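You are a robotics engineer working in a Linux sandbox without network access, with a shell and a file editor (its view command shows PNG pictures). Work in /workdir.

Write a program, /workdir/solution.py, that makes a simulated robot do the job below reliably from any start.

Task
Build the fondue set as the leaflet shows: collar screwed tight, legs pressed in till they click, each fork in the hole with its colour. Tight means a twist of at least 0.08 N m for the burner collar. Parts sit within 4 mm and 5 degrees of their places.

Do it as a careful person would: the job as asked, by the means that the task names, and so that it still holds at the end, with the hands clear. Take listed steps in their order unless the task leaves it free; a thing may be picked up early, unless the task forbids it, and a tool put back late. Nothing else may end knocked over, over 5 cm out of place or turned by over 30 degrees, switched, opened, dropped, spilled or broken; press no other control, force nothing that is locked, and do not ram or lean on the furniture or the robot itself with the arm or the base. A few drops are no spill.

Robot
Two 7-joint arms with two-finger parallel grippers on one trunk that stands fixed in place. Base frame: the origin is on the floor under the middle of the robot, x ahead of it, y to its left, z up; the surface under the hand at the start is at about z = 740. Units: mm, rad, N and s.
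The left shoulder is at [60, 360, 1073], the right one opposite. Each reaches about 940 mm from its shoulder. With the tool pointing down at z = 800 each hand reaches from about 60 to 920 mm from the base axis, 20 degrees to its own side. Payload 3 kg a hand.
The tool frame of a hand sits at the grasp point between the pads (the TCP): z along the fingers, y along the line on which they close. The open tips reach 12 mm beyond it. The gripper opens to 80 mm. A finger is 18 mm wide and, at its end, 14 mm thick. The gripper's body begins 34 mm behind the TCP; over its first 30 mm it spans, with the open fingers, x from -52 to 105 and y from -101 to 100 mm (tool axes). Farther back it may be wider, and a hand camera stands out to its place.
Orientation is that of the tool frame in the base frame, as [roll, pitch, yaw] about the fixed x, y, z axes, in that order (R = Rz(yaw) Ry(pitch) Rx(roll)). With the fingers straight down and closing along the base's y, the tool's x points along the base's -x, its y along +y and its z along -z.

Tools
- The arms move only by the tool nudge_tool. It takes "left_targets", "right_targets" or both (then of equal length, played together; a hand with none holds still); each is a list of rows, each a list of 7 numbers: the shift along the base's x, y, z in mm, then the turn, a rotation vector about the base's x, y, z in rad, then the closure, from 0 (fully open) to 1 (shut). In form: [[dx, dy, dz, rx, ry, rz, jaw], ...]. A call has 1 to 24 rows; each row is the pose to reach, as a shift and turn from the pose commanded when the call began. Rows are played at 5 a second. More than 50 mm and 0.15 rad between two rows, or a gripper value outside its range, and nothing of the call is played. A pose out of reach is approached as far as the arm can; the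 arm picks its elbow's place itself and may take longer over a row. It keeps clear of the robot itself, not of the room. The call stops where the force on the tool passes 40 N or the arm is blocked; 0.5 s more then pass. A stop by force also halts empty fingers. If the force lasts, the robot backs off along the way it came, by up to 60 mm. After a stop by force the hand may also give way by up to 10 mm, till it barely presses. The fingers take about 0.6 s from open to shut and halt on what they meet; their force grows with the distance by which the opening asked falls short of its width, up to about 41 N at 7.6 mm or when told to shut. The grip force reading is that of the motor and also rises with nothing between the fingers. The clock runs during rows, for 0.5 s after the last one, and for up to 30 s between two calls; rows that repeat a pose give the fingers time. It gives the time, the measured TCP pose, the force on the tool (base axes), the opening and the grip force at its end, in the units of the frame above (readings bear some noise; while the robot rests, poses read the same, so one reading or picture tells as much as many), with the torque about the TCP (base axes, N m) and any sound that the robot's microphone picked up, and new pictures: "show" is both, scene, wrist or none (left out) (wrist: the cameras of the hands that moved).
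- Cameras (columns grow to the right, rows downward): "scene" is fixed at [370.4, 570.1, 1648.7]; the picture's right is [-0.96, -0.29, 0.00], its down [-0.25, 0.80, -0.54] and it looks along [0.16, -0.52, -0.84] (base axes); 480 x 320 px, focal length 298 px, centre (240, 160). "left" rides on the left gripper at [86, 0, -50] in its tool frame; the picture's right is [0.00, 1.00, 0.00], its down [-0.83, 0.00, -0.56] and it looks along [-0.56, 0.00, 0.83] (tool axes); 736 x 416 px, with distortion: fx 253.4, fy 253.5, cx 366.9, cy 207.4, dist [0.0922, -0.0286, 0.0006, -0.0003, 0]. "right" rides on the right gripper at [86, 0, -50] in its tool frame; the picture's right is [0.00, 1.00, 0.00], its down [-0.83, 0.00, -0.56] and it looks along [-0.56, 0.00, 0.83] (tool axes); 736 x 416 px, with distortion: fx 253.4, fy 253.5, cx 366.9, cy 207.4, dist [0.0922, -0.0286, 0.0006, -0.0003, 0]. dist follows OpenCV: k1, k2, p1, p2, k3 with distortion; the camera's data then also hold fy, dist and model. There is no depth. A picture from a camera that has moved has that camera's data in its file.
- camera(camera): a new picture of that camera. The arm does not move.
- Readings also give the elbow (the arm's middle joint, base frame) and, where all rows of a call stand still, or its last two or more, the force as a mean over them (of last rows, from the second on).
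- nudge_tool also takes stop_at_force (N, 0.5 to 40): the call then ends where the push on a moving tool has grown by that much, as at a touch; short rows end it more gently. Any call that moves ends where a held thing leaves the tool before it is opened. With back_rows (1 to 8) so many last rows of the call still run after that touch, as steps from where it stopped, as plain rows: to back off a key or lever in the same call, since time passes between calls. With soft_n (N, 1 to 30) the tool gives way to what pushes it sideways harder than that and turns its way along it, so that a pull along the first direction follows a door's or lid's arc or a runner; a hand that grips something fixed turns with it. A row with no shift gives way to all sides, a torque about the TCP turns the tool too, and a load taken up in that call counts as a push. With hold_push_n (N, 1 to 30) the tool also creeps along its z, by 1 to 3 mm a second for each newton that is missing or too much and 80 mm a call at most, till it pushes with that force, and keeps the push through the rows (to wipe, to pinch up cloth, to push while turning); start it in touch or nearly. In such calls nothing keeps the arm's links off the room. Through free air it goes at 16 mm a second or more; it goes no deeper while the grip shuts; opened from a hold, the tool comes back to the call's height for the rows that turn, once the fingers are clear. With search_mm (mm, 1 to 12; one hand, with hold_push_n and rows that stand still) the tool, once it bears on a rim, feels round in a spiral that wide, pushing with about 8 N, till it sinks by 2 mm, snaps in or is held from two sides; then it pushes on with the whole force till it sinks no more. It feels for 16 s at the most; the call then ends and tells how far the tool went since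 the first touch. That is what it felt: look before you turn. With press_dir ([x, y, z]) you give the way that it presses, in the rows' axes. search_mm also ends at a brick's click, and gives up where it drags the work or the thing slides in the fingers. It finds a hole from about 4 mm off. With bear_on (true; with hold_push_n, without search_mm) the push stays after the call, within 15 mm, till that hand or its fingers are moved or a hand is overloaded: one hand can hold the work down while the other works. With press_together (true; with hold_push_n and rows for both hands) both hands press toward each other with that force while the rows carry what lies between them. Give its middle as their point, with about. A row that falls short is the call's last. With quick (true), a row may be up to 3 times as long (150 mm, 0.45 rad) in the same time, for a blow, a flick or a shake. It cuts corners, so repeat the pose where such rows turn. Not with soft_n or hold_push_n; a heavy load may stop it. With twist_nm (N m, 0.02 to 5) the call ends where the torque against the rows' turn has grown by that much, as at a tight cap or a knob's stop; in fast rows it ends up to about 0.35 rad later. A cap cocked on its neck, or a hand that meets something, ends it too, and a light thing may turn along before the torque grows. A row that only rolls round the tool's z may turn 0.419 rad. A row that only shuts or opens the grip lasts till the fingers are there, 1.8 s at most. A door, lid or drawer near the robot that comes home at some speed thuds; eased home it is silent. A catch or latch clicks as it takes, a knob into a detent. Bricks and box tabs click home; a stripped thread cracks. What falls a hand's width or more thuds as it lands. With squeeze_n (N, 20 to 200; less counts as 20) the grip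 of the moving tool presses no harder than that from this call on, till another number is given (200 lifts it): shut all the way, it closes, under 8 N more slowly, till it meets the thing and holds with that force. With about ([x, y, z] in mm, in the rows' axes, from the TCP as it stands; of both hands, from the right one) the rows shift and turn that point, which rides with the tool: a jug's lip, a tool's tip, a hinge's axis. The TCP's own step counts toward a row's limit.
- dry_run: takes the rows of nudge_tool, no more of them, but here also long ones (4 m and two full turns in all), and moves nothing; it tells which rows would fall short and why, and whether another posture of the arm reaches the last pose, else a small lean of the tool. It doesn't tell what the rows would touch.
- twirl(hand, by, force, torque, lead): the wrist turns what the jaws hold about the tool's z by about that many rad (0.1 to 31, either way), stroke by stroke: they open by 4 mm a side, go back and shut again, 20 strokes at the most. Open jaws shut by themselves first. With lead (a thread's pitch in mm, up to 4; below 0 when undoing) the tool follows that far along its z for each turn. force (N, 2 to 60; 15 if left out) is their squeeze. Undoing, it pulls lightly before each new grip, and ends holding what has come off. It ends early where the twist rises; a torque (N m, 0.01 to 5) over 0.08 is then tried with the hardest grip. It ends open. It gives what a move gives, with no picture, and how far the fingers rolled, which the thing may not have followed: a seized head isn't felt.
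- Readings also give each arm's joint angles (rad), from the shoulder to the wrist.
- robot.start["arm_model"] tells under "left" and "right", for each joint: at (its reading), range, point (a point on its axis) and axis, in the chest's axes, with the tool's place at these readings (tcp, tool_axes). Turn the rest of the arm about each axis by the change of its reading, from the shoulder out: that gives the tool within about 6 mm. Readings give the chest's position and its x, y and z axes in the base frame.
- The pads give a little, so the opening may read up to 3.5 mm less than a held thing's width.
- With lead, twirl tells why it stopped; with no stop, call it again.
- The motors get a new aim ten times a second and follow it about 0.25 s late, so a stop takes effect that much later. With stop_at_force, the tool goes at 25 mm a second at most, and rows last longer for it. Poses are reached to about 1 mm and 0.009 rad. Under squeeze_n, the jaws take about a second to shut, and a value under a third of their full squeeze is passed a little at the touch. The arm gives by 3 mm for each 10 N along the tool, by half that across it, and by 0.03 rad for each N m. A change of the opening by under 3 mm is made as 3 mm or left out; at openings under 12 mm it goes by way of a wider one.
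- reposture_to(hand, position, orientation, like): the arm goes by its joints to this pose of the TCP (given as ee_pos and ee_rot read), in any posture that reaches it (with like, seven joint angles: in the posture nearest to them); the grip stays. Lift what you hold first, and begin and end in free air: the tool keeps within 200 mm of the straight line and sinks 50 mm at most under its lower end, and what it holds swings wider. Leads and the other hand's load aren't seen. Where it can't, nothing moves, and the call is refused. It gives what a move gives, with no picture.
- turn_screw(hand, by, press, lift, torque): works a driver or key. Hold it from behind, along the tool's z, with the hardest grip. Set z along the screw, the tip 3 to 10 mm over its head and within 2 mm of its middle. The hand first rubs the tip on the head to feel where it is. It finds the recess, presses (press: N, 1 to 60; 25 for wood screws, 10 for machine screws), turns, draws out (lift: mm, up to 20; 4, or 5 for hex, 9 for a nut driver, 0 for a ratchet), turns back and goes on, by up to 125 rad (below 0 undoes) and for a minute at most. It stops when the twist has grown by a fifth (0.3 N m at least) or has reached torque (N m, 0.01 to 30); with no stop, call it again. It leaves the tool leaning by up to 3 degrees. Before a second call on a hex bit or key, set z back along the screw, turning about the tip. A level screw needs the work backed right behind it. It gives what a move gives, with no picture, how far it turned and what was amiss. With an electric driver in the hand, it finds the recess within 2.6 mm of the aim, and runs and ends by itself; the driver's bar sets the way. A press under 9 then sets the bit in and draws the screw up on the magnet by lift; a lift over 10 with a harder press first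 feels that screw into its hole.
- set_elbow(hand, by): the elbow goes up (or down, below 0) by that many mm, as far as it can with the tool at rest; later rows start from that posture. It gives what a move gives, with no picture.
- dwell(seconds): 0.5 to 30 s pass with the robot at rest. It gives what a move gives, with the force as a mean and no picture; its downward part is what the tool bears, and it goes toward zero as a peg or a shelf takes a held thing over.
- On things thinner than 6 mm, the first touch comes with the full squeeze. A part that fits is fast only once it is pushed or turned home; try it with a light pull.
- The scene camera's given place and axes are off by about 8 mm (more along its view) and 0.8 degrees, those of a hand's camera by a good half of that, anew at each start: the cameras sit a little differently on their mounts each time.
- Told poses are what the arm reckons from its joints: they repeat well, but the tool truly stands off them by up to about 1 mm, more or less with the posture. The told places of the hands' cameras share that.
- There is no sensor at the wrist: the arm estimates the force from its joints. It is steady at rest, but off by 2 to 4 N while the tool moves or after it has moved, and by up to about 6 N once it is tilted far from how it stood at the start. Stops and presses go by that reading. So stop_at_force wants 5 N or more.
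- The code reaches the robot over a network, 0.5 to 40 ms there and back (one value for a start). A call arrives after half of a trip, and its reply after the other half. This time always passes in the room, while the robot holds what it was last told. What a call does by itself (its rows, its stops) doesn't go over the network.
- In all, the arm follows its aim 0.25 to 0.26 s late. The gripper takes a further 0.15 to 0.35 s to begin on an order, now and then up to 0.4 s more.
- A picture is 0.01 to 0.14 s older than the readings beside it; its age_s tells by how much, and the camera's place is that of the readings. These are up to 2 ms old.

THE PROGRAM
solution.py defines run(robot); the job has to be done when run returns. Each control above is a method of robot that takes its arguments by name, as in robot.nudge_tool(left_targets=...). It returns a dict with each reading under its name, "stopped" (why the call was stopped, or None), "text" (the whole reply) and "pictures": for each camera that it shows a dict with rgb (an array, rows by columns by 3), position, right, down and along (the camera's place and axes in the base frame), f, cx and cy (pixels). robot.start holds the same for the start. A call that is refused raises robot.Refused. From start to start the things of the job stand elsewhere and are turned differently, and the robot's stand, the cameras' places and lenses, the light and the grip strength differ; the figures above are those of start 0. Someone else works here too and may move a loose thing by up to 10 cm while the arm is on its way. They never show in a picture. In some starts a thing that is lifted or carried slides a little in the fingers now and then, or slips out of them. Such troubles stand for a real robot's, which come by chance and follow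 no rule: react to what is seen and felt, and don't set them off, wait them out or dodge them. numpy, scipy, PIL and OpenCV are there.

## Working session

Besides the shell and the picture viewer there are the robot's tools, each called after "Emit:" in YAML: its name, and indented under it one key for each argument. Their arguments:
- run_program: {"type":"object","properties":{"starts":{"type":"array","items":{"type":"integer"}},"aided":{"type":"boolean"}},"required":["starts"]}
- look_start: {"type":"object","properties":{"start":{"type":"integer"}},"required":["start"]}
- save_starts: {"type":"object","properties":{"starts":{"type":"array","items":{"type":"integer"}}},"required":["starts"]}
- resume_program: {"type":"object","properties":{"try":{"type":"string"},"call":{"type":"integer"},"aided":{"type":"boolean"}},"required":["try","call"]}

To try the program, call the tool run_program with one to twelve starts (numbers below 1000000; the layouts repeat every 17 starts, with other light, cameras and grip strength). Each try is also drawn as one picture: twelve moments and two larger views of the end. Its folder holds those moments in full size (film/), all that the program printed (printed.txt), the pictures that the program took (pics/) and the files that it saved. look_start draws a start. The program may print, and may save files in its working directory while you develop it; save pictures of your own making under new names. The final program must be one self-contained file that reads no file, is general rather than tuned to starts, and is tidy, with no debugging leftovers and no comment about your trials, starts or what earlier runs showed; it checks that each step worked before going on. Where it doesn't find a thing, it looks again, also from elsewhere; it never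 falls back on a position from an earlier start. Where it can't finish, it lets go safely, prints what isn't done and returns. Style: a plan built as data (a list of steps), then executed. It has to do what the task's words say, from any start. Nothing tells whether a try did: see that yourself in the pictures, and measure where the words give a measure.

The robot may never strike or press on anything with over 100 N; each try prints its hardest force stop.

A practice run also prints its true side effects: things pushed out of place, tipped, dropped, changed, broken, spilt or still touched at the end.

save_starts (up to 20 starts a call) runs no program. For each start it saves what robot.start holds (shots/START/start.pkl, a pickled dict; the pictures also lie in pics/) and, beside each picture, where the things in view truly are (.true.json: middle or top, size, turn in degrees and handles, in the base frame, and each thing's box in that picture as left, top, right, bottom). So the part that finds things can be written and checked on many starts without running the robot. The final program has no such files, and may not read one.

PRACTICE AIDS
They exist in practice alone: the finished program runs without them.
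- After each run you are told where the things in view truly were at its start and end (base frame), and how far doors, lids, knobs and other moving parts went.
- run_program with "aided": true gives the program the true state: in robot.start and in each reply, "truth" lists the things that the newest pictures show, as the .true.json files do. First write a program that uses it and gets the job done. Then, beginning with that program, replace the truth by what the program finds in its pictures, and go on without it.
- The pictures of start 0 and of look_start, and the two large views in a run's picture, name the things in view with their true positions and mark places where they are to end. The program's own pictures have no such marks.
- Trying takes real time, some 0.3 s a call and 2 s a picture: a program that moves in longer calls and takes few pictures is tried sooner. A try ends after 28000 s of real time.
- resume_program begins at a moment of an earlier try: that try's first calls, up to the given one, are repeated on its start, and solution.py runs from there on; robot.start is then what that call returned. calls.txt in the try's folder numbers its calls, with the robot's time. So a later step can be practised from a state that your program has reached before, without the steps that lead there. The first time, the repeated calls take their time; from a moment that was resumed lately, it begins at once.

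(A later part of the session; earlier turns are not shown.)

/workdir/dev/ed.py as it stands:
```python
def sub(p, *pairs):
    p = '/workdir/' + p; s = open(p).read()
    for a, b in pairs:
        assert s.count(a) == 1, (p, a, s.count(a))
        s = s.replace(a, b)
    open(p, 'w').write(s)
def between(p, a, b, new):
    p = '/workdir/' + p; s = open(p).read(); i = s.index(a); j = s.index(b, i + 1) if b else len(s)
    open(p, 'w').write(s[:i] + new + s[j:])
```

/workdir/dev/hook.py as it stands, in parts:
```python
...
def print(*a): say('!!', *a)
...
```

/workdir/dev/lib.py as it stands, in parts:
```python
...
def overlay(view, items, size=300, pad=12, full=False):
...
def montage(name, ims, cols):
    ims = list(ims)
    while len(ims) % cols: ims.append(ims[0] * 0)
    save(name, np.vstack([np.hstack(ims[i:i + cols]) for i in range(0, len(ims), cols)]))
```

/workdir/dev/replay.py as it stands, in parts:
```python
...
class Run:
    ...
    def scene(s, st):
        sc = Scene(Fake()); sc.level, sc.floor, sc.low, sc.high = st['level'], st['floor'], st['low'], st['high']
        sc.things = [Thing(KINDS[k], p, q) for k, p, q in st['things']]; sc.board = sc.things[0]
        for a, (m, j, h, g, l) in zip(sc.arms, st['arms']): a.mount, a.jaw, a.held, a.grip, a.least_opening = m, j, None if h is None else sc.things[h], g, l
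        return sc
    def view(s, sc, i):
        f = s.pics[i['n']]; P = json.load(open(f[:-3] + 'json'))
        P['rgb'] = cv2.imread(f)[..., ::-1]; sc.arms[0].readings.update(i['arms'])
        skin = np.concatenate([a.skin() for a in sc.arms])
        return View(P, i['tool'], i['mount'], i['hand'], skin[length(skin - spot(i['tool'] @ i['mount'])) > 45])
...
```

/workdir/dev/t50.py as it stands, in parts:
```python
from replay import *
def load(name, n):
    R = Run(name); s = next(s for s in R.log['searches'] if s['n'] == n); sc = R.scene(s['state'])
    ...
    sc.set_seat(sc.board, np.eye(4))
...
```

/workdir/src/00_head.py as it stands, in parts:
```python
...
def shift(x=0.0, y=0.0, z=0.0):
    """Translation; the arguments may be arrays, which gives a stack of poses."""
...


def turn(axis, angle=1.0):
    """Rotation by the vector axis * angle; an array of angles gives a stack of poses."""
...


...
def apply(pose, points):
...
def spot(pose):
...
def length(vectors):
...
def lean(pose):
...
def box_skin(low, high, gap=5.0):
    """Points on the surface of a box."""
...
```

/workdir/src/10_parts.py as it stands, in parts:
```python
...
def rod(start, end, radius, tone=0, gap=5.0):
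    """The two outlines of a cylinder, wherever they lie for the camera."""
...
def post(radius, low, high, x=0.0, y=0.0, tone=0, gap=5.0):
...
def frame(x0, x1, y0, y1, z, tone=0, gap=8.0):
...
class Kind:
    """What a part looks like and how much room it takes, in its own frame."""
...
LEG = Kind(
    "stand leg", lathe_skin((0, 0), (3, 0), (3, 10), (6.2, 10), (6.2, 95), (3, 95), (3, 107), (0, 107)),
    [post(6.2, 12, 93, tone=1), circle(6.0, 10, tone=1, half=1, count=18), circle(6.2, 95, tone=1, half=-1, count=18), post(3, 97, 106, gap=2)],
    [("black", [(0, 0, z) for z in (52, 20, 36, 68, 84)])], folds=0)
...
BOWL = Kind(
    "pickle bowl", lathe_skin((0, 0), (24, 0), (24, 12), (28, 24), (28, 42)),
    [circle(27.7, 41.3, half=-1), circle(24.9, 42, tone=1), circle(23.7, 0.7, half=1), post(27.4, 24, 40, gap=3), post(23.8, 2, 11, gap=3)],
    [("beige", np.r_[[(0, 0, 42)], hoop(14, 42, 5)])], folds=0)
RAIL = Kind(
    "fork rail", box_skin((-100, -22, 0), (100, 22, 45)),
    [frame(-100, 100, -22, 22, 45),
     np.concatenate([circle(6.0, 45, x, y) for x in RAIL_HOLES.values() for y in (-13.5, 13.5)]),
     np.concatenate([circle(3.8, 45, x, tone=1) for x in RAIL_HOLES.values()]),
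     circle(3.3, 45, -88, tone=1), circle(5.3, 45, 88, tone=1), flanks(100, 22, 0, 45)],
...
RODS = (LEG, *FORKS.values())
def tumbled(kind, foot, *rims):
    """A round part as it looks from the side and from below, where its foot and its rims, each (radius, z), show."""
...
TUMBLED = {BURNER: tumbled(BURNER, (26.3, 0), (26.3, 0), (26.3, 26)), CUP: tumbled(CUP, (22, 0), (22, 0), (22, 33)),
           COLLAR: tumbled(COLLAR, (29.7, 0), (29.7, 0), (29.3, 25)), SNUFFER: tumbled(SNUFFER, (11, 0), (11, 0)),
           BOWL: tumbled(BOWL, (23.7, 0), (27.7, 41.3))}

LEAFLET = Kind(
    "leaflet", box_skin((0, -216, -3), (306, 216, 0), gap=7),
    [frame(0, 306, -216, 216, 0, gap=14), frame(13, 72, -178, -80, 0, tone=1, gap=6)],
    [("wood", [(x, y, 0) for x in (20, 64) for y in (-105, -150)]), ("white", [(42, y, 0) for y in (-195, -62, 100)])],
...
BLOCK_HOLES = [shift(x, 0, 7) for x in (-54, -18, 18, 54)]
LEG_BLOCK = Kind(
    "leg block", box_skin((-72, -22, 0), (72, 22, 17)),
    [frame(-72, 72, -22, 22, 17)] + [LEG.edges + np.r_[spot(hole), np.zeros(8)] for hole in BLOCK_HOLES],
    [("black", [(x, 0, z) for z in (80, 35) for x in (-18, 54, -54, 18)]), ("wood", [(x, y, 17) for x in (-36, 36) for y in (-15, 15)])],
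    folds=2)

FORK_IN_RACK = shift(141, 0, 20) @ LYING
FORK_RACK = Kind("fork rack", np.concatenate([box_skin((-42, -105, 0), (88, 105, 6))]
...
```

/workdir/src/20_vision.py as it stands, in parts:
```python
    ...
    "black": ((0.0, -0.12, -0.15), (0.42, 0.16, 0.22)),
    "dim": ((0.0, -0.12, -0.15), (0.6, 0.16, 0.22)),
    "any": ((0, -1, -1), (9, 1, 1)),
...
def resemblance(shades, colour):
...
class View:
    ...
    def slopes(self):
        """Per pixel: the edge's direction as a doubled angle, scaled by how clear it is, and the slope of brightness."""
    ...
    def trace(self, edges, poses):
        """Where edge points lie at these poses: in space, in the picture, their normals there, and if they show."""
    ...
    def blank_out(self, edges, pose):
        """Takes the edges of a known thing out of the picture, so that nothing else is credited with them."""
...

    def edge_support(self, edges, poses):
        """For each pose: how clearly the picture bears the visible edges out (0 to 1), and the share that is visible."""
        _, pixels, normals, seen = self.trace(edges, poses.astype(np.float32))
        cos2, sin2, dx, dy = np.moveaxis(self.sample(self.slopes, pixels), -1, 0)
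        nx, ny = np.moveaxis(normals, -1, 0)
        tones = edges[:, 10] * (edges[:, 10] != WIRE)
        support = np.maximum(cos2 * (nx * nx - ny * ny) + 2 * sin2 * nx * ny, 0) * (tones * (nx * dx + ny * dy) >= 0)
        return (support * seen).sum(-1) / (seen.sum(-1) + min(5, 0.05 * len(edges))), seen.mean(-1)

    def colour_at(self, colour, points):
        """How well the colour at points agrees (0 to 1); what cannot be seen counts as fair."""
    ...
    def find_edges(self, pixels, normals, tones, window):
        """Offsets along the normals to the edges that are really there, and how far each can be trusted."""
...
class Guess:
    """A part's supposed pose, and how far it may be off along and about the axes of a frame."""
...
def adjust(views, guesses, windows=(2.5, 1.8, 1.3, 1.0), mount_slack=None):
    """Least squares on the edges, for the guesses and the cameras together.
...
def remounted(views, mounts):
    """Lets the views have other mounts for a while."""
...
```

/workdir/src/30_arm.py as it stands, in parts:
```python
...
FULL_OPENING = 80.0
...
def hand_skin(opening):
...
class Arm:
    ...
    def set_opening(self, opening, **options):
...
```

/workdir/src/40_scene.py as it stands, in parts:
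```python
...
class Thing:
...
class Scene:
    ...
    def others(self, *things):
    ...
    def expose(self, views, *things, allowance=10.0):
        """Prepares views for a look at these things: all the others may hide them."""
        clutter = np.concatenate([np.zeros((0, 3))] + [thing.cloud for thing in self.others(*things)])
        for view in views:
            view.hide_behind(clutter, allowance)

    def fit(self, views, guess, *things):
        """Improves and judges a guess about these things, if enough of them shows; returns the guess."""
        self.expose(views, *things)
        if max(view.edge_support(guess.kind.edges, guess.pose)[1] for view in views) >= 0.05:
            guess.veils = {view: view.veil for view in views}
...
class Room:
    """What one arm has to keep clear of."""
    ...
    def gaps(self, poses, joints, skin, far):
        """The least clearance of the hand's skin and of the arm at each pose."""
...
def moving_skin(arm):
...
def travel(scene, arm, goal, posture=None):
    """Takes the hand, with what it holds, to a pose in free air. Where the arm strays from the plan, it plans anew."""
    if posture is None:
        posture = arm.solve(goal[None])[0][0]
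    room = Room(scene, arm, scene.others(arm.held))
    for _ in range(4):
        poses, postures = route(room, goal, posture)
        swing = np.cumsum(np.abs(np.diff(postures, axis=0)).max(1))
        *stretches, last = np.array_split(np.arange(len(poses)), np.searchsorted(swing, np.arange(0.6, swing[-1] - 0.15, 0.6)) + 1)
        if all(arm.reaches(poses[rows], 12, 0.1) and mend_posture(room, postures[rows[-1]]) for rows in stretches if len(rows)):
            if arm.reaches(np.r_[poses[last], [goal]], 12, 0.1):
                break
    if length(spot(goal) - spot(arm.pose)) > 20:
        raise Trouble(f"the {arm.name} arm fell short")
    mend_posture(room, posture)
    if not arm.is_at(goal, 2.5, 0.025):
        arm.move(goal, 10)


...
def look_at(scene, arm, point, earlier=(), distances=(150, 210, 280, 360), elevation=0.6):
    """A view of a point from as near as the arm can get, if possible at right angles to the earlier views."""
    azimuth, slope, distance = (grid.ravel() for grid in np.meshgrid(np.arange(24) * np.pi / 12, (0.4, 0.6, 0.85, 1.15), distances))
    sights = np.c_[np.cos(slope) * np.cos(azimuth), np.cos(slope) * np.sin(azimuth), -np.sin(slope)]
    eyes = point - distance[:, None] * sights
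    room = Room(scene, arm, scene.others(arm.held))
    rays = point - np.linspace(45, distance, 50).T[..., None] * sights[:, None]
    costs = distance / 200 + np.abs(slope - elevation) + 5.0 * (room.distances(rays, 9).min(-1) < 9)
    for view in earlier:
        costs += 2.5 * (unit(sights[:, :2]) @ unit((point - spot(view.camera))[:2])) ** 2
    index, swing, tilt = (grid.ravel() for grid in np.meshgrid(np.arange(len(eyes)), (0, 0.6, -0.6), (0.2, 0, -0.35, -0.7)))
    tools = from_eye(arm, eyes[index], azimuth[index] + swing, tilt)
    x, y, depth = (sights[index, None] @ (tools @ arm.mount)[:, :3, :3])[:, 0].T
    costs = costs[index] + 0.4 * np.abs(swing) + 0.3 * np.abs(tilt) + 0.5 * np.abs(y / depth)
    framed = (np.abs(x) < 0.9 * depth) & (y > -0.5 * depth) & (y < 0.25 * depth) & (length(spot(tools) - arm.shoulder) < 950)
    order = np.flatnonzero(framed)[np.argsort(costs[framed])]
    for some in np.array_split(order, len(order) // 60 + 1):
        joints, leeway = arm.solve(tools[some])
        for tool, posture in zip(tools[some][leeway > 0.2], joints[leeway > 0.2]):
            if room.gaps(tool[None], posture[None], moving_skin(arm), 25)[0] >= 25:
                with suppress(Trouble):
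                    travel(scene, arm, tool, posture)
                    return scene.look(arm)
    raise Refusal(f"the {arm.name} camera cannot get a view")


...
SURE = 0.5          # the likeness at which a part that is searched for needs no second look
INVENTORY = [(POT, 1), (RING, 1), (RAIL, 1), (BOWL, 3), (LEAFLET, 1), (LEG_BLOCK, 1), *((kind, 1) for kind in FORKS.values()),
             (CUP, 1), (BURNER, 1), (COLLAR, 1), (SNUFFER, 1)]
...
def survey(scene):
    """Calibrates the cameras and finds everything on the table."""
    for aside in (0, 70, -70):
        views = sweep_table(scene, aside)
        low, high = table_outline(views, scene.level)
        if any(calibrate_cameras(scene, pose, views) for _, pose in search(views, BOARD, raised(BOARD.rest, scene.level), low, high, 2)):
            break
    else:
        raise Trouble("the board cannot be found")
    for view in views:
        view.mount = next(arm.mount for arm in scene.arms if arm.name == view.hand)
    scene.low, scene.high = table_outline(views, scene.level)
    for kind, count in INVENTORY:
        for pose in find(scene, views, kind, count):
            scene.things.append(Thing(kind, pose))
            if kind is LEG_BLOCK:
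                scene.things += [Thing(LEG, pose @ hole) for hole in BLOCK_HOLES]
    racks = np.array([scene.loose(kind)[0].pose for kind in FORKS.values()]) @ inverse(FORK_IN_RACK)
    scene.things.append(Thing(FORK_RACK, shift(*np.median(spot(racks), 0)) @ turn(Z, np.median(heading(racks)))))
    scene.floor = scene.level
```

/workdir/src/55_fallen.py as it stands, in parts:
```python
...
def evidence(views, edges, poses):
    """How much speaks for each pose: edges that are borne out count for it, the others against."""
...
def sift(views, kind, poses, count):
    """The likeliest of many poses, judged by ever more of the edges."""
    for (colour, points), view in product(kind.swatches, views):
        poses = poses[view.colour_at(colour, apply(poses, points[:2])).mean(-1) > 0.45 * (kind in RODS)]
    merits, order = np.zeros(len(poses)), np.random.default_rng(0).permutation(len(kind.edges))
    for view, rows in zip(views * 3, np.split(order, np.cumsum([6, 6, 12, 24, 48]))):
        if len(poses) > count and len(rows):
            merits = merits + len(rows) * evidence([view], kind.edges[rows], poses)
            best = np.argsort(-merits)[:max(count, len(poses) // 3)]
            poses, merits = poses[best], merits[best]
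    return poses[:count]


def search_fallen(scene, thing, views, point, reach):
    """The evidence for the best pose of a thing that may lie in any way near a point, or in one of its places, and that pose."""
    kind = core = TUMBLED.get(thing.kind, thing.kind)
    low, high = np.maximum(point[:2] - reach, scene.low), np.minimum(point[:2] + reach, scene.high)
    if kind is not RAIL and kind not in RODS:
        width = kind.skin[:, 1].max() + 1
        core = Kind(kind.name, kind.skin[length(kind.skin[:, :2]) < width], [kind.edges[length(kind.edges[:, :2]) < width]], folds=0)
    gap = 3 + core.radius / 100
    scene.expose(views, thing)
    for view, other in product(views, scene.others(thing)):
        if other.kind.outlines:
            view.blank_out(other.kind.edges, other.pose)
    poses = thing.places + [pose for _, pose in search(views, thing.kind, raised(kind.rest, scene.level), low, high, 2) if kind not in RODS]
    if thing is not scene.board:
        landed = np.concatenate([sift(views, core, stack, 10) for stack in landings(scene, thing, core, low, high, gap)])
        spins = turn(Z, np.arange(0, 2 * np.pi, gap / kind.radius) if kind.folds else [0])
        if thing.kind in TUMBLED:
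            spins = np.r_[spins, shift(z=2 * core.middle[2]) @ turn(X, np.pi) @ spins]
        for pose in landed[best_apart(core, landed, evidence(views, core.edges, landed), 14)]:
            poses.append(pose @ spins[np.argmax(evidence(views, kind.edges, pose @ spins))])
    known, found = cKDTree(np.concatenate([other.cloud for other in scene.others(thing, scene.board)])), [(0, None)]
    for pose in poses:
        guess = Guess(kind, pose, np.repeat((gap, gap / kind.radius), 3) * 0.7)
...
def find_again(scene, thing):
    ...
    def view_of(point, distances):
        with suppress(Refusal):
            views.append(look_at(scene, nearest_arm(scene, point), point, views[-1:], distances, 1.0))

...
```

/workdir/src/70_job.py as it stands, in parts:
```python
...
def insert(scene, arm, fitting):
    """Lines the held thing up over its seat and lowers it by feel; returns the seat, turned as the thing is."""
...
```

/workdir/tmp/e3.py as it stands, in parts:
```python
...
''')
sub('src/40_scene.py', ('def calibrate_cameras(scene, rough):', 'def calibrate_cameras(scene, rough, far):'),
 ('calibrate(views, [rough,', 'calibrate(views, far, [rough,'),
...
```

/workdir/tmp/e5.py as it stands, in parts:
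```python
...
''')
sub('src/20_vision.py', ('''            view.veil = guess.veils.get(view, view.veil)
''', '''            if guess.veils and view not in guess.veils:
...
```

View /workdir/tmp/a.png

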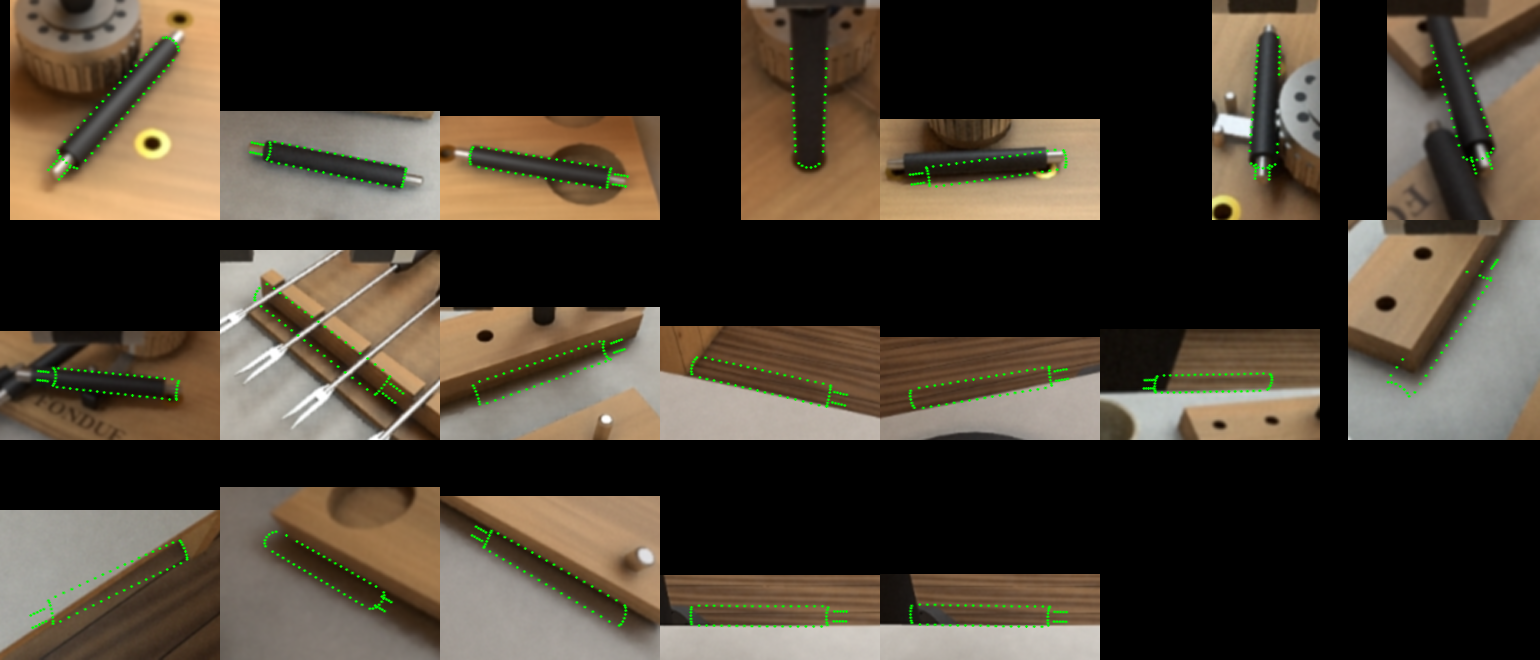

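```bash
cd /workdir; cp -r src tmp/src_025; cat dev/ed.py; python3 - <<'E'
import sys; sys.path.insert(0,'dev')
from ed import *
sub('src/20_vision.py', '''    "dim": (''', '''    "soot": ((0.0, -0.12, -0.15), (0.36, 0.07, 0.1)),
    "dim": (''')
sub('src/10_parts.py', '''           BOWL: tumbled(BOWL, (23.7, 0), (27.7, 41.3))}
''', '''           BOWL: tumbled(BOWL, (23.7, 0), (27.7, 41.3))}
# A leg that lies shows the thick peg of its foot, and has to be told from shadows.
PEGS = np.r_[post(3.7, 1, 9, gap=1), post(2.95, 96, 106, gap=1)]
FALLEN = {**TUMBLED, LEG: replace(LEG, outlines=[LEG.edges, post(3.7, 1, 9, gap=2)], swatches=[("soot", LEG.swatches[0][1])])}
''')
sub('src/55_fallen.py', 'kind = core = TUMBLED.get(thing.kind, thing.kind)', 'kind = core = FALLEN.get(thing.kind, thing.kind)')
sub('src/55_fallen.py', "if kind is not RAIL and kind not in RODS:", "if thing.kind not in (RAIL, *RODS):")
sub('src/55_fallen.py', "low, high, 2) if kind not in RODS]", "low, high, 2) if thing.kind not in RODS]")
sub('src/55_fallen.py', "> 0.45 * (kind in RODS)]", "> 0.45 * (kind.name in [rod.name for rod in RODS])]")
sub('src/55_fallen.py', "views[-1:], distances, 1.0))", "views[-1:], distances, 1.2))")
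sub('src/40_scene.py', '''            if room.gaps(tool[None], posture[None], moving_skin(arm), 25)[0] >= 25:
                with suppress(Trouble):
                    travel(scene, arm, tool, posture)
''', '''            if room.gaps(tool[None], posture[None], hand_skin(FULL_OPENING), 25)[0] >= 25:
                with suppress(Trouble):
                    travel(scene, arm, tool, posture)
                    if arm.jaw > 0.1:
                        arm.set_opening(FULL_OPENING)
''')
E
grep -n "look_at(" src/*.py
```

```text
def sub(p, *pairs):
    p = '/workdir/' + p; s = open(p).read()
    for a, b in pairs:
        assert s.count(a) == 1, (p, a, s.count(a))
        s = s.replace(a, b)
    open(p, 'w').write(s)
def between(p, a, b, new):
    p = '/workdir/' + p; s = open(p).read(); i = s.index(a); j = s.index(b, i + 1) if b else len(s)
    open(p, 'w').write(s[:i] + new + s[j:])
src/40_scene.py:207:def look_at(scene, arm, point, earlier=(), distances=(150, 210, 280, 360), elevation=0.6):
src/40_scene.py:299:                views.append(look_at(scene, nearest_arm(scene, point), point, views[-1:] * attempt, (250, 320, 400), 1.0))
src/55_fallen.py:105:            views.append(look_at(scene, nearest_arm(scene, point), point, views[-1:], distances, 1.0))
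src/70_job.py:60:                views.append(look_at(scene, helper, spot(raised(goal, fitting.entry + 12)), views[-1:]))
src/70_job.py:151:            views = views[-2:] + [look_at(scene, nearest_arm(scene, thing.centre), thing.centre, views[-1:] * extra, (200, 260, 330))]
src/70_job.py:252:                views.append(look_at(scene, nearest_arm(scene, point), point, views[-1:], (260, 330, 400)))Traceback (most recent call last):
  File "<stdin>", line 3, in <module>
  File "/workdir/dev/ed.py", line 3, in sub
    for a, b in pairs:
        ^^^^
ValueError: too many values to unpack (expected 2)
```

```bash
cd /workdir; python3 - <<'E'
import sys; sys.path.insert(0,'dev')
from ed import *
sub('src/20_vision.py', ('''    "dim": (''', '''    "soot": ((0.0, -0.12, -0.15), (0.36, 0.07, 0.1)),
    "dim": ('''))
sub('src/10_parts.py', ('''           BOWL: tumbled(BOWL, (23.7, 0), (27.7, 41.3))}
''', '''           BOWL: tumbled(BOWL, (23.7, 0), (27.7, 41.3))}
# A leg that lies shows the thick peg of its foot, and has to be told from shadows.
FALLEN = {**TUMBLED, LEG: replace(LEG, outlines=[LEG.edges, post(3.7, 1, 9, gap=2)], swatches=[("soot", LEG.swatches[0][1])])}
'''))
sub('src/55_fallen.py', ('kind = core = TUMBLED.get(thing.kind, thing.kind)', 'kind = core = FALLEN.get(thing.kind, thing.kind)'),
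 ("if kind is not RAIL and kind not in RODS:", "if thing.kind not in (RAIL, *RODS):"),
 ("low, high, 2) if kind not in RODS]", "low, high, 2) if thing.kind not in RODS]"),
 ("> 0.45 * (kind in RODS)]", "> 0.45 * (kind is not RAIL)]"),
 ("views[-1:], distances, 1.0))", "views[-1:], distances, 1.2))"))
sub('src/40_scene.py', ('''            if room.gaps(tool[None], posture[None], moving_skin(arm), 25)[0] >= 25:
                with suppress(Trouble):
                    travel(scene, arm, tool, posture)
''', '''            if room.gaps(tool[None], posture[None], skin, 25)[0] >= 25:
                with suppress(Trouble):
                    travel(scene, arm, tool, posture)
                    if arm.jaw > 0.1 and not arm.held:
                        arm.set_opening(FULL_OPENING)       # gets the fingers out of the picture's middle
'''), ('''    room = Room(scene, arm, scene.others(arm.held))
    rays =''', '''    room, skin = Room(scene, arm, scene.others(arm.held)), moving_skin(arm) if arm.held else hand_skin(FULL_OPENING)
    rays ='''))
E
cd dev; cat > t52.py <<'E'
from t50 import *
ims=[]
for a in sys.argv[1:]:
    r, n = a.split(':'); R, s, sc, th, V = load(r if '_' in r else '025_start' + r, int(n)); t0 = time.time()
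    w, P = search_fallen(sc, th, V, s['point'], s['reach']); K = FALLEN.get(th.kind, th.kind)
    print(a, 'was %.2f now %.2f' % (s['result'][0], w), *(() if P is None else (apply(P, [K.middle])[0].round(), int(np.degrees(lean(P))), P[:3, 2])), '%.0fs' % (time.time() - t0), flush=True)
    if P is not None: ims += [overlay(v, [(K, P)], 200, 20) for v in V[-2:]]
montage(os.environ.get('O', 'a'), ims, min(8, len(ims)))
E
(OMP_NUM_THREADS=1 O=b python3 t52.py 31:377 31:391 31:571 31:661 32:375 32:406 32:487 33:221 33:240 33:602 33:743 31:530 31:538 > ../tmp/f.txt &) ; OMP_NUM_THREADS=1 python3 t52.py 30:350 30:398 30:403 30:452 30:679 31:475 32:287 32:317 32:353 33:305 33:493; sleep 20; cat ../tmp/f.txt
```

```text
30:350 was 0.04 now 0.06 [695. -58. 773.] 89 [-0.94  0.34  0.01] 11s
30:398 was 0.11 now 0.08 [695. -56. 769.] 90 [-0.94  0.35 -0.  ] 11s
30:403 was 0.12 now 0.10 [695. -56. 773.] 88 [-0.93  0.36  0.03] 5s
30:452 was 0.32 now 0.30 [610. 141. 747.] 89 [-1.  0.  0.] 5s
30:679 was 0.20 now 0.20 [ 610. -196.  773.] 89 [-0.23 -0.97  0.02] 5s
31:475 was 0.20 now 0.13 [589. -15. 811.] 0 [ 0.01 -0.    1.  ] 5s
32:287 was 0.07 now 0.05 [ 704. -117.  772.] 89 [-0.08  1.    0.  ] 9s
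32:317 was 0.10 now 0.05 [ 707. -127.  770.] 90 [-0.15  0.99 -0.01] 5s
32:353 was 0.09 now 0.09 [ 619. -116.  776.] 85 [ 0.22 -0.97  0.09] 6s
33:305 was 0.13 now 0.12 [518. -22. 770.] 82 [ 0.83 -0.54  0.13] 7s
33:493 was 0.03 now 0.03 [ 564. -108.  788.] 85 [ 0.33 -0.94  0.08] 11s
31:377 was 0.10 now 0.00 4s
31:391 was 0.10 now 0.00 5s
31:571 was 0.15 now 0.00 3s
31:661 was 0.15 now 0.03 [ 365. -341.  747.] 88 [0.   1.   0.03] 5s
32:375 was 0.14 now 0.06 [ 619. -113.  776.] 86 [ 0.22 -0.97  0.06] 12s
32:406 was 0.10 now 0.04 [505. -30. 749.] 81 [0.05 0.99 0.15] 5s
32:487 was 0.14 now 0.01 [ 708. -845.  751.] 89 [ 1.   -0.01  0.01] 12s
33:221 was 0.15 now 0.08 [545. -54. 775.] 56 [ 0.83 -0.08  0.55] 15s
33:240 was 0.16 now 0.07 [755.  -4. 749.] 90 [ 0.   -1.   -0.01] 17s
33:602 was 0.14 now 0.04 [413. 201. 744.] 87 [0.04 1.   0.04] 4s
33:743 was 0.15 now 0.03 [414. 241. 743.] 89 [0.02 1.   0.01] 3s
```

```bash
cd /workdir/dev; cat > t53.py <<'E'
from t50 import *
ims=[]
for a in sys.argv[1:]:
    r, n = a.split(':'); R, s, sc, th, V = load(r if '_' in r else '025_start' + r, int(n))
    w, P = search_fallen(sc, th, V, s['point'], s['reach']); K = FALLEN.get(th.kind, th.kind)
    g = Guess(K, P, (1, 1, 1, .02, .02, .02)); m = adjust(V, [g], (2, 1.2))
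    with remounted(V, m): w2 = evidence(V, K.edges, g.best)
    print(a, '%.2f' % w, 'raw %.2f' % evidence(V, K.edges, P), 'remounted %.2f' % w2, [np.round(v.edge_support(K.edges, P), 2) for v in V], [v.colour_at('soot', apply(P, K.swatches[0][1])).mean().round(2) for v in V])
    for v in V[-3:]:
        ims.append(overlay(v, [(K, P)], 260, 15)); im = v.image; v.image = np.repeat(255 * length(v.slopes[..., :2])[..., None], 3, -1).astype(np.float32); ims.append(overlay(v, [(K, P)], 260, 15)); v.image = im
montage('a', ims, 6)
E
python3 t53.py 32:317 30:403 33:305 32:353
```

```text
32:317 0.05 raw 0.06 remounted 0.05 [array([0.3 , 0.73]), array([0.25, 0.76]), array([0.44, 0.76])] [np.float32(0.99), np.float32(0.99), np.float32(0.48)]
30:403 0.10 raw 0.13 remounted 0.12 [array([0.58, 0.59]), array([0.37, 0.35]), array([0.44, 0.77])] [np.float32(0.84), np.float32(0.76), np.float32(0.68)]
33:305 0.12 raw 0.13 remounted 0.12 [array([0.46, 0.76]), array([0.42, 0.77]), array([0.43, 0.51])] [np.float32(0.95), np.float32(1.0), np.float32(0.92)]
32:353 0.09 raw 0.09 remounted 0.09 [array([0.27, 0.56]), array([0.45, 0.75]), array([0.46, 0.53])] [np.float32(1.0), np.float32(1.0), np.float32(0.87)]
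```

View /workdir/tmp/a.png

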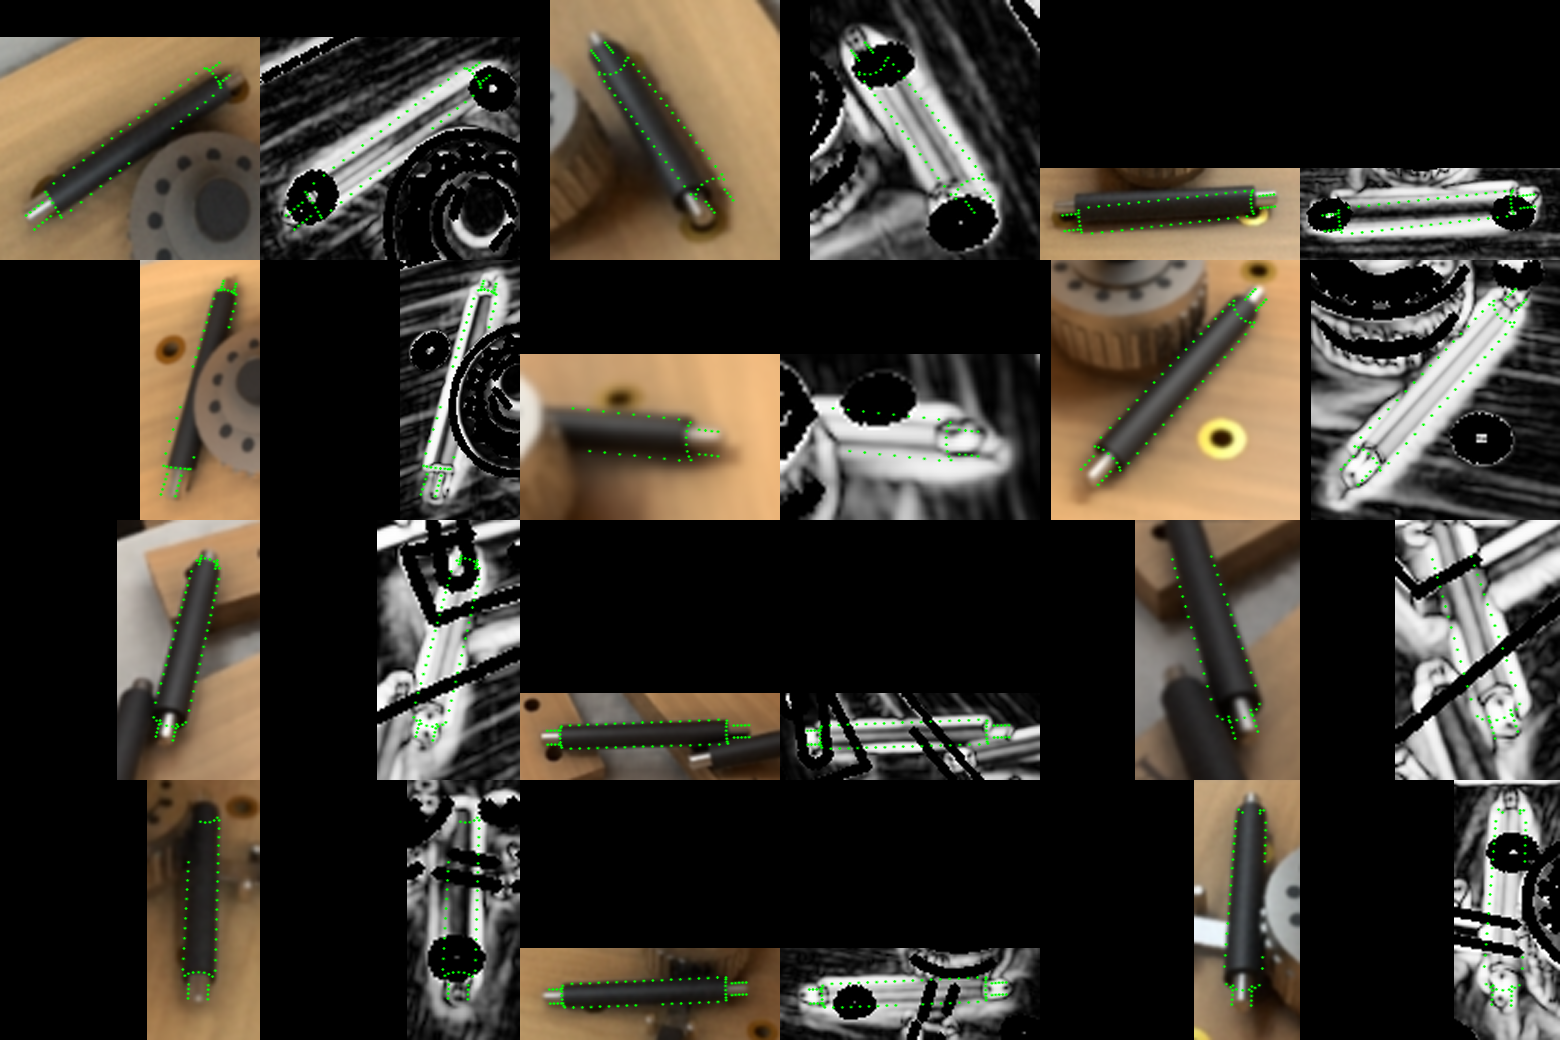

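```bash
cd /workdir; python3 - <<'E'
import sys; sys.path.insert(0,'dev')
from ed import *
sub('src/10_parts.py', ('''# A leg that lies shows the thick peg of its foot, and has to be told from shadows.
FALLEN = {**TUMBLED, LEG: replace(LEG, outlines=[LEG.edges, post(3.7, 1, 9, gap=2)], swatches=[("soot", LEG.swatches[0][1])])}
''', '''# A fallen leg is told from shadows by its colour alone; its ends differ only in their pegs.
FALLEN = {**TUMBLED, LEG: replace(LEG, outlines=LEG.outlines[:3], swatches=[("soot", LEG.swatches[0][1])])}
'''))
sub('src/20_vision.py', ('''    def edge_support(self''', '''    def silhouette(self, colour):
        """Leaves nothing of the picture but the shapes that have this colour."""
        self.image = cv2.cvtColor(200 - 100 * resemblance(self.shades, colour), cv2.COLOR_GRAY2RGB)

    def edge_support(self'''))
sub('src/55_fallen.py', ('''        if other.kind.outlines:
''', '''        if thing.kind is LEG:
            view.silhouette("soot")
        elif other.kind.outlines:
'''))
E
cd dev; (OMP_NUM_THREADS=1 O=b python3 t52.py 31:377 31:391 31:571 31:661 32:375 32:406 32:487 33:221 33:240 33:602 33:743 31:530 31:538 31:317 32:446 32:455 32:465 33:521 33:567 > ../tmp/f.txt &) ; OMP_NUM_THREADS=1 python3 t52.py 30:350 30:398 30:403 30:452 30:679 31:431 31:475 32:287 32:317 32:353 33:305 33:493; sleep 60; cat ../tmp/f.txt
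```

```text
30:350 was 0.04 now 0.03 [690. -56. 774.] 90 [ 0.94 -0.35 -0.  ] 11s
30:398 was 0.11 now 0.09 [695. -56. 772.] 91 [-0.94  0.33 -0.02] 10s
30:403 was 0.12 now 0.12 [695. -56. 772.] 89 [-0.95  0.32  0.  ] 6s
30:452 was 0.32 now 0.35 [612. 141. 746.] 89 [1.   0.   0.01] 6s
30:679 was 0.20 now 0.26 [ 609. -192.  774.] 88 [0.19 0.98 0.03] 6s
31:431 was 0.03 now 0.03 [590. -16. 812.] 0 [-0.02  0.    1.  ] 11s
31:475 was 0.20 now 0.21 [590. -15. 810.] 0 [-0.01  0.01  1.  ] 6s
32:287 was 0.07 now 0.13 [ 704. -127.  772.] 90 [-0.09  1.   -0.01] 10s
32:317 was 0.10 now 0.23 [ 705. -131.  774.] 88 [ 0.06 -1.    0.02] 6s
32:353 was 0.09 now 0.18 [ 619. -114.  777.] 92 [-0.24  0.97 -0.04] 6s
33:305 was 0.13 now 0.20 [517. -22. 770.] 82 [ 0.84 -0.53  0.14] 8s
33:493 was 0.03 now 0.10 [ 567. -107.  786.] 92 [ 0.45 -0.89 -0.04] 12s
31:377 was 0.10 now 0.00 5s
31:391 was 0.10 now 0.00 6s
31:571 was 0.15 now 0.00 4s
31:661 was 0.15 now 0.01 [ 363. -343.  745.] 89 [-0.    1.    0.01] 5s
32:375 was 0.14 now 0.16 [ 705. -129.  775.] 87 [-0.04  1.    0.04] 12s
32:406 was 0.10 now 0.01 [502. -29. 752.] 81 [-0.05  0.99  0.14] 6s
32:487 was 0.14 now 0.00 10s
33:221 was 0.15 now 0.10 [560. -73. 776.] 75 [ 0.79 -0.56  0.25] 13s
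33:240 was 0.16 now 0.10 [549. -60. 774.] 60 [ 0.84 -0.21  0.49] 18s
33:602 was 0.14 now 0.01 [421. 204. 751.] 91 [ 0.03  1.   -0.02] 5s
33:743 was 0.15 now 0.01 [412. 243. 743.] 90 [-0.    1.   -0.01] 4s
31:530 was 0.02 now 0.06 [585. -15. 869.] 51 [-0.65  0.44  0.62] 11s
31:538 was 0.02 now 0.05 [585. -15. 869.] 128 [ 0.64 -0.44 -0.63] 15s
31:317 was 0.00 now 0.01 [638. -58. 835.] 44 [ 0.42 -0.57  0.71] 11s
32:446 was 0.03 now 0.08 [ 655. -365.  800.] 49 [-0.74  0.19  0.65] 11s
32:455 was 0.04 now 0.07 [ 861. -424.  827.] 51 [-0.51  0.6   0.62] 15s
```

View /workdir/tmp/a.png

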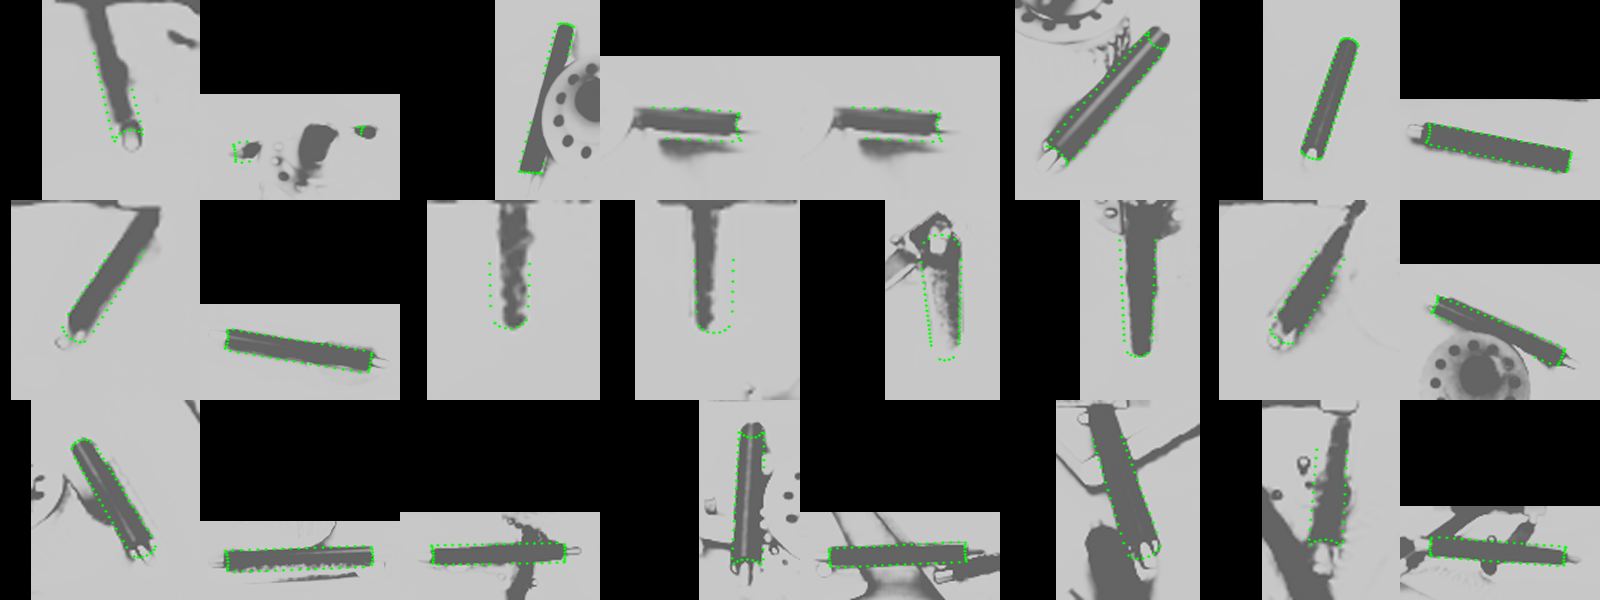

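```bash
cd /workdir; python3 - <<'E'
import sys; sys.path.insert(0,'dev')
from ed import *
between('src/10_parts.py', 'LEG_BLOCK = Kind(', 'FORK_IN_RACK', '''LEG_BLOCK = Kind("leg block", box_skin((-72, -22, 0), (72, 22, 17)))
FULL_BLOCK = Kind(
    "block of legs", LEG_BLOCK.skin,
    [frame(-72, 72, -22, 22, 17)] + [LEG.edges + np.r_[spot(hole), np.zeros(8)] for hole in BLOCK_HOLES],
    [("black", [(x, 0, z) for z in (80, 35) for x in (-18, 54, -54, 18)]), ("wood", [(x, y, 17) for x in (-36, 36) for y in (-15, 15)])],
    folds=2)

''')
sub('src/40_scene.py', ('(LEG_BLOCK, 1)', '(FULL_BLOCK, 1)'), ('''            scene.things.append(Thing(kind, pose))
            if kind is LEG_BLOCK:
                scene.things += [Thing(LEG, pose @ hole) for hole in BLOCK_HOLES]
''', '''            if kind is FULL_BLOCK:
                scene.things += [Thing(LEG_BLOCK, pose)] + [Thing(LEG, pose @ hole) for hole in BLOCK_HOLES]
            else:
                scene.things.append(Thing(kind, pose))
'''))
sub('src/55_fallen.py', ('''    for view, other in product(views, scene.others(thing)):
        if thing.kind is LEG:
            view.silhouette("soot")
        elif other.kind.outlines:
            view.blank_out(other.kind.edges, other.pose)
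''', '''    for view in views:
        if thing.kind is LEG:
            view.silhouette("soot")
        for other in scene.others(thing):
            if other.kind.outlines and (thing.kind is not LEG or "black" in dict(other.kind.swatches)):
                view.blank_out(other.kind.edges, other.pose)
'''))
E
cd dev; cat > t54.py <<'E'
from replay import *
PEGS = np.r_[post(3.7, 1, 9, gap=1), post(2.95, 96, 106, gap=1)]
for name, n in [('30', 413), ('30', 415), ('30', 417), ('30', 457), ('30', 459), ('30', 461), ('30', 494), ('30', 496), (None, None), ('30', 684), ('30', 686), ('30', 688), ('30', 637), ('30', 639), ('30', 662), (None, None), ('33', 308), ('33', 310), ('33', 401)]:
    if not name: print(); continue
    R = Run('025_start' + name); f, sc, V, kind, th = R.load(n, 'leg', 0); V = V[-1:]; P = f['best']; Q = P @ shift(z=105) @ turn(X, np.pi); v = V[0]
    out = []
    for lo, hi in ((1.5, 8), (97, 103.5)):
        E = post(3.33, lo, hi, gap=0.7); pts, px, nr, seen = v.trace(E, P); pts, px, nr = pts[seen], px[seen], nr[seen]
        if not len(px): out.append('-'); continue
        d = length(pts - spot(v.camera)).mean(); zoom = np.clip(100 / d, 1, 4)
        o, t = v.find_edges(px, nr * zoom, np.zeros(len(px)), 2.5); out.append('%.0fmm r=%.2f(t%.1f)' % (d, 3.33 + np.median(o) * zoom * d / 253, t.mean()))
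    print(name, n, out, evidence(V, PEGS, np.array([P, Q])))
E
python3 t54.py;  OMP_NUM_THREADS=1 python3 t52.py 31:530 32:446 32:455 33:221 33:305 32:353
```

```text
30 413 ['147mm r=2.97(t0.6)', '174mm r=2.58(t1.0)'] [0.09 0.08]
30 415 ['69mm r=3.26(t0.8)', '115mm r=3.04(t0.5)'] [-0.04 -0.05]
30 417 ['47mm r=3.57(t1.0)', '104mm r=3.04(t0.1)'] [-0.07 -0.06]
30 457 ['219mm r=3.27(t1.0)', '166mm r=3.16(t1.0)'] [0.17 0.22]
30 459 ['171mm r=3.35(t0.6)', '96mm r=3.97(t1.0)'] [0.16 0.22]
30 461 ['162mm r=3.59(t0.1)', '80mm r=3.60(t1.0)'] [0.07 0.08]
30 494 ['183mm r=5.43(t0.9)', '105mm r=3.98(t1.0)'] [0.16 0.05]
30 496 ['139mm r=3.53(t0.6)', '-'] [-0.06 -0.11]

30 684 ['212mm r=4.51(t0.9)', '158mm r=2.38(t1.0)'] [0.17 0.11]
30 686 ['167mm r=2.21(t0.5)', '90mm r=2.94(t1.0)'] [0.24 0.1 ]
30 688 ['-', '73mm r=3.07(t1.0)'] [0.2  0.09]
30 637 ['183mm r=5.34(t0.8)', '105mm r=3.18(t1.0)'] [0.19 0.03]
30 639 ['137mm r=4.25(t0.6)', '-'] [-0.07 -0.09]
30 662 ['139mm r=3.83(t0.6)', '-'] [-0.07 -0.1 ]

33 308 ['235mm r=4.31(t1.0)', '179mm r=1.06(t1.0)'] [0.18 0.06]
33 310 ['183mm r=4.57(t0.7)', '110mm r=2.97(t0.5)'] [0.19 0.06]
33 401 ['183mm r=4.69(t0.7)', '110mm r=2.72(t0.9)'] [ 0.17 -0.05]
31:530 was 0.02 now 0.05 [ 574. -244.  761.] 70 [-0.93  0.18  0.33] 14s
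32:446 was 0.03 now 0.08 [ 655. -365.  800.] 49 [-0.74  0.19  0.65] 13s
32:455 was 0.04 now 0.07 [ 873. -431.  814.] 125 [ 0.58 -0.57 -0.58] 15s
33:221 was 0.15 now 0.09 [560. -72. 777.] 74 [ 0.8  -0.53  0.27] 15s
33:305 was 0.13 now 0.20 [517. -22. 770.] 82 [ 0.84 -0.53  0.14] 9s
32:353 was 0.09 now 0.15 [ 619. -114.  777.] 92 [-0.24  0.97 -0.04] 5s
```

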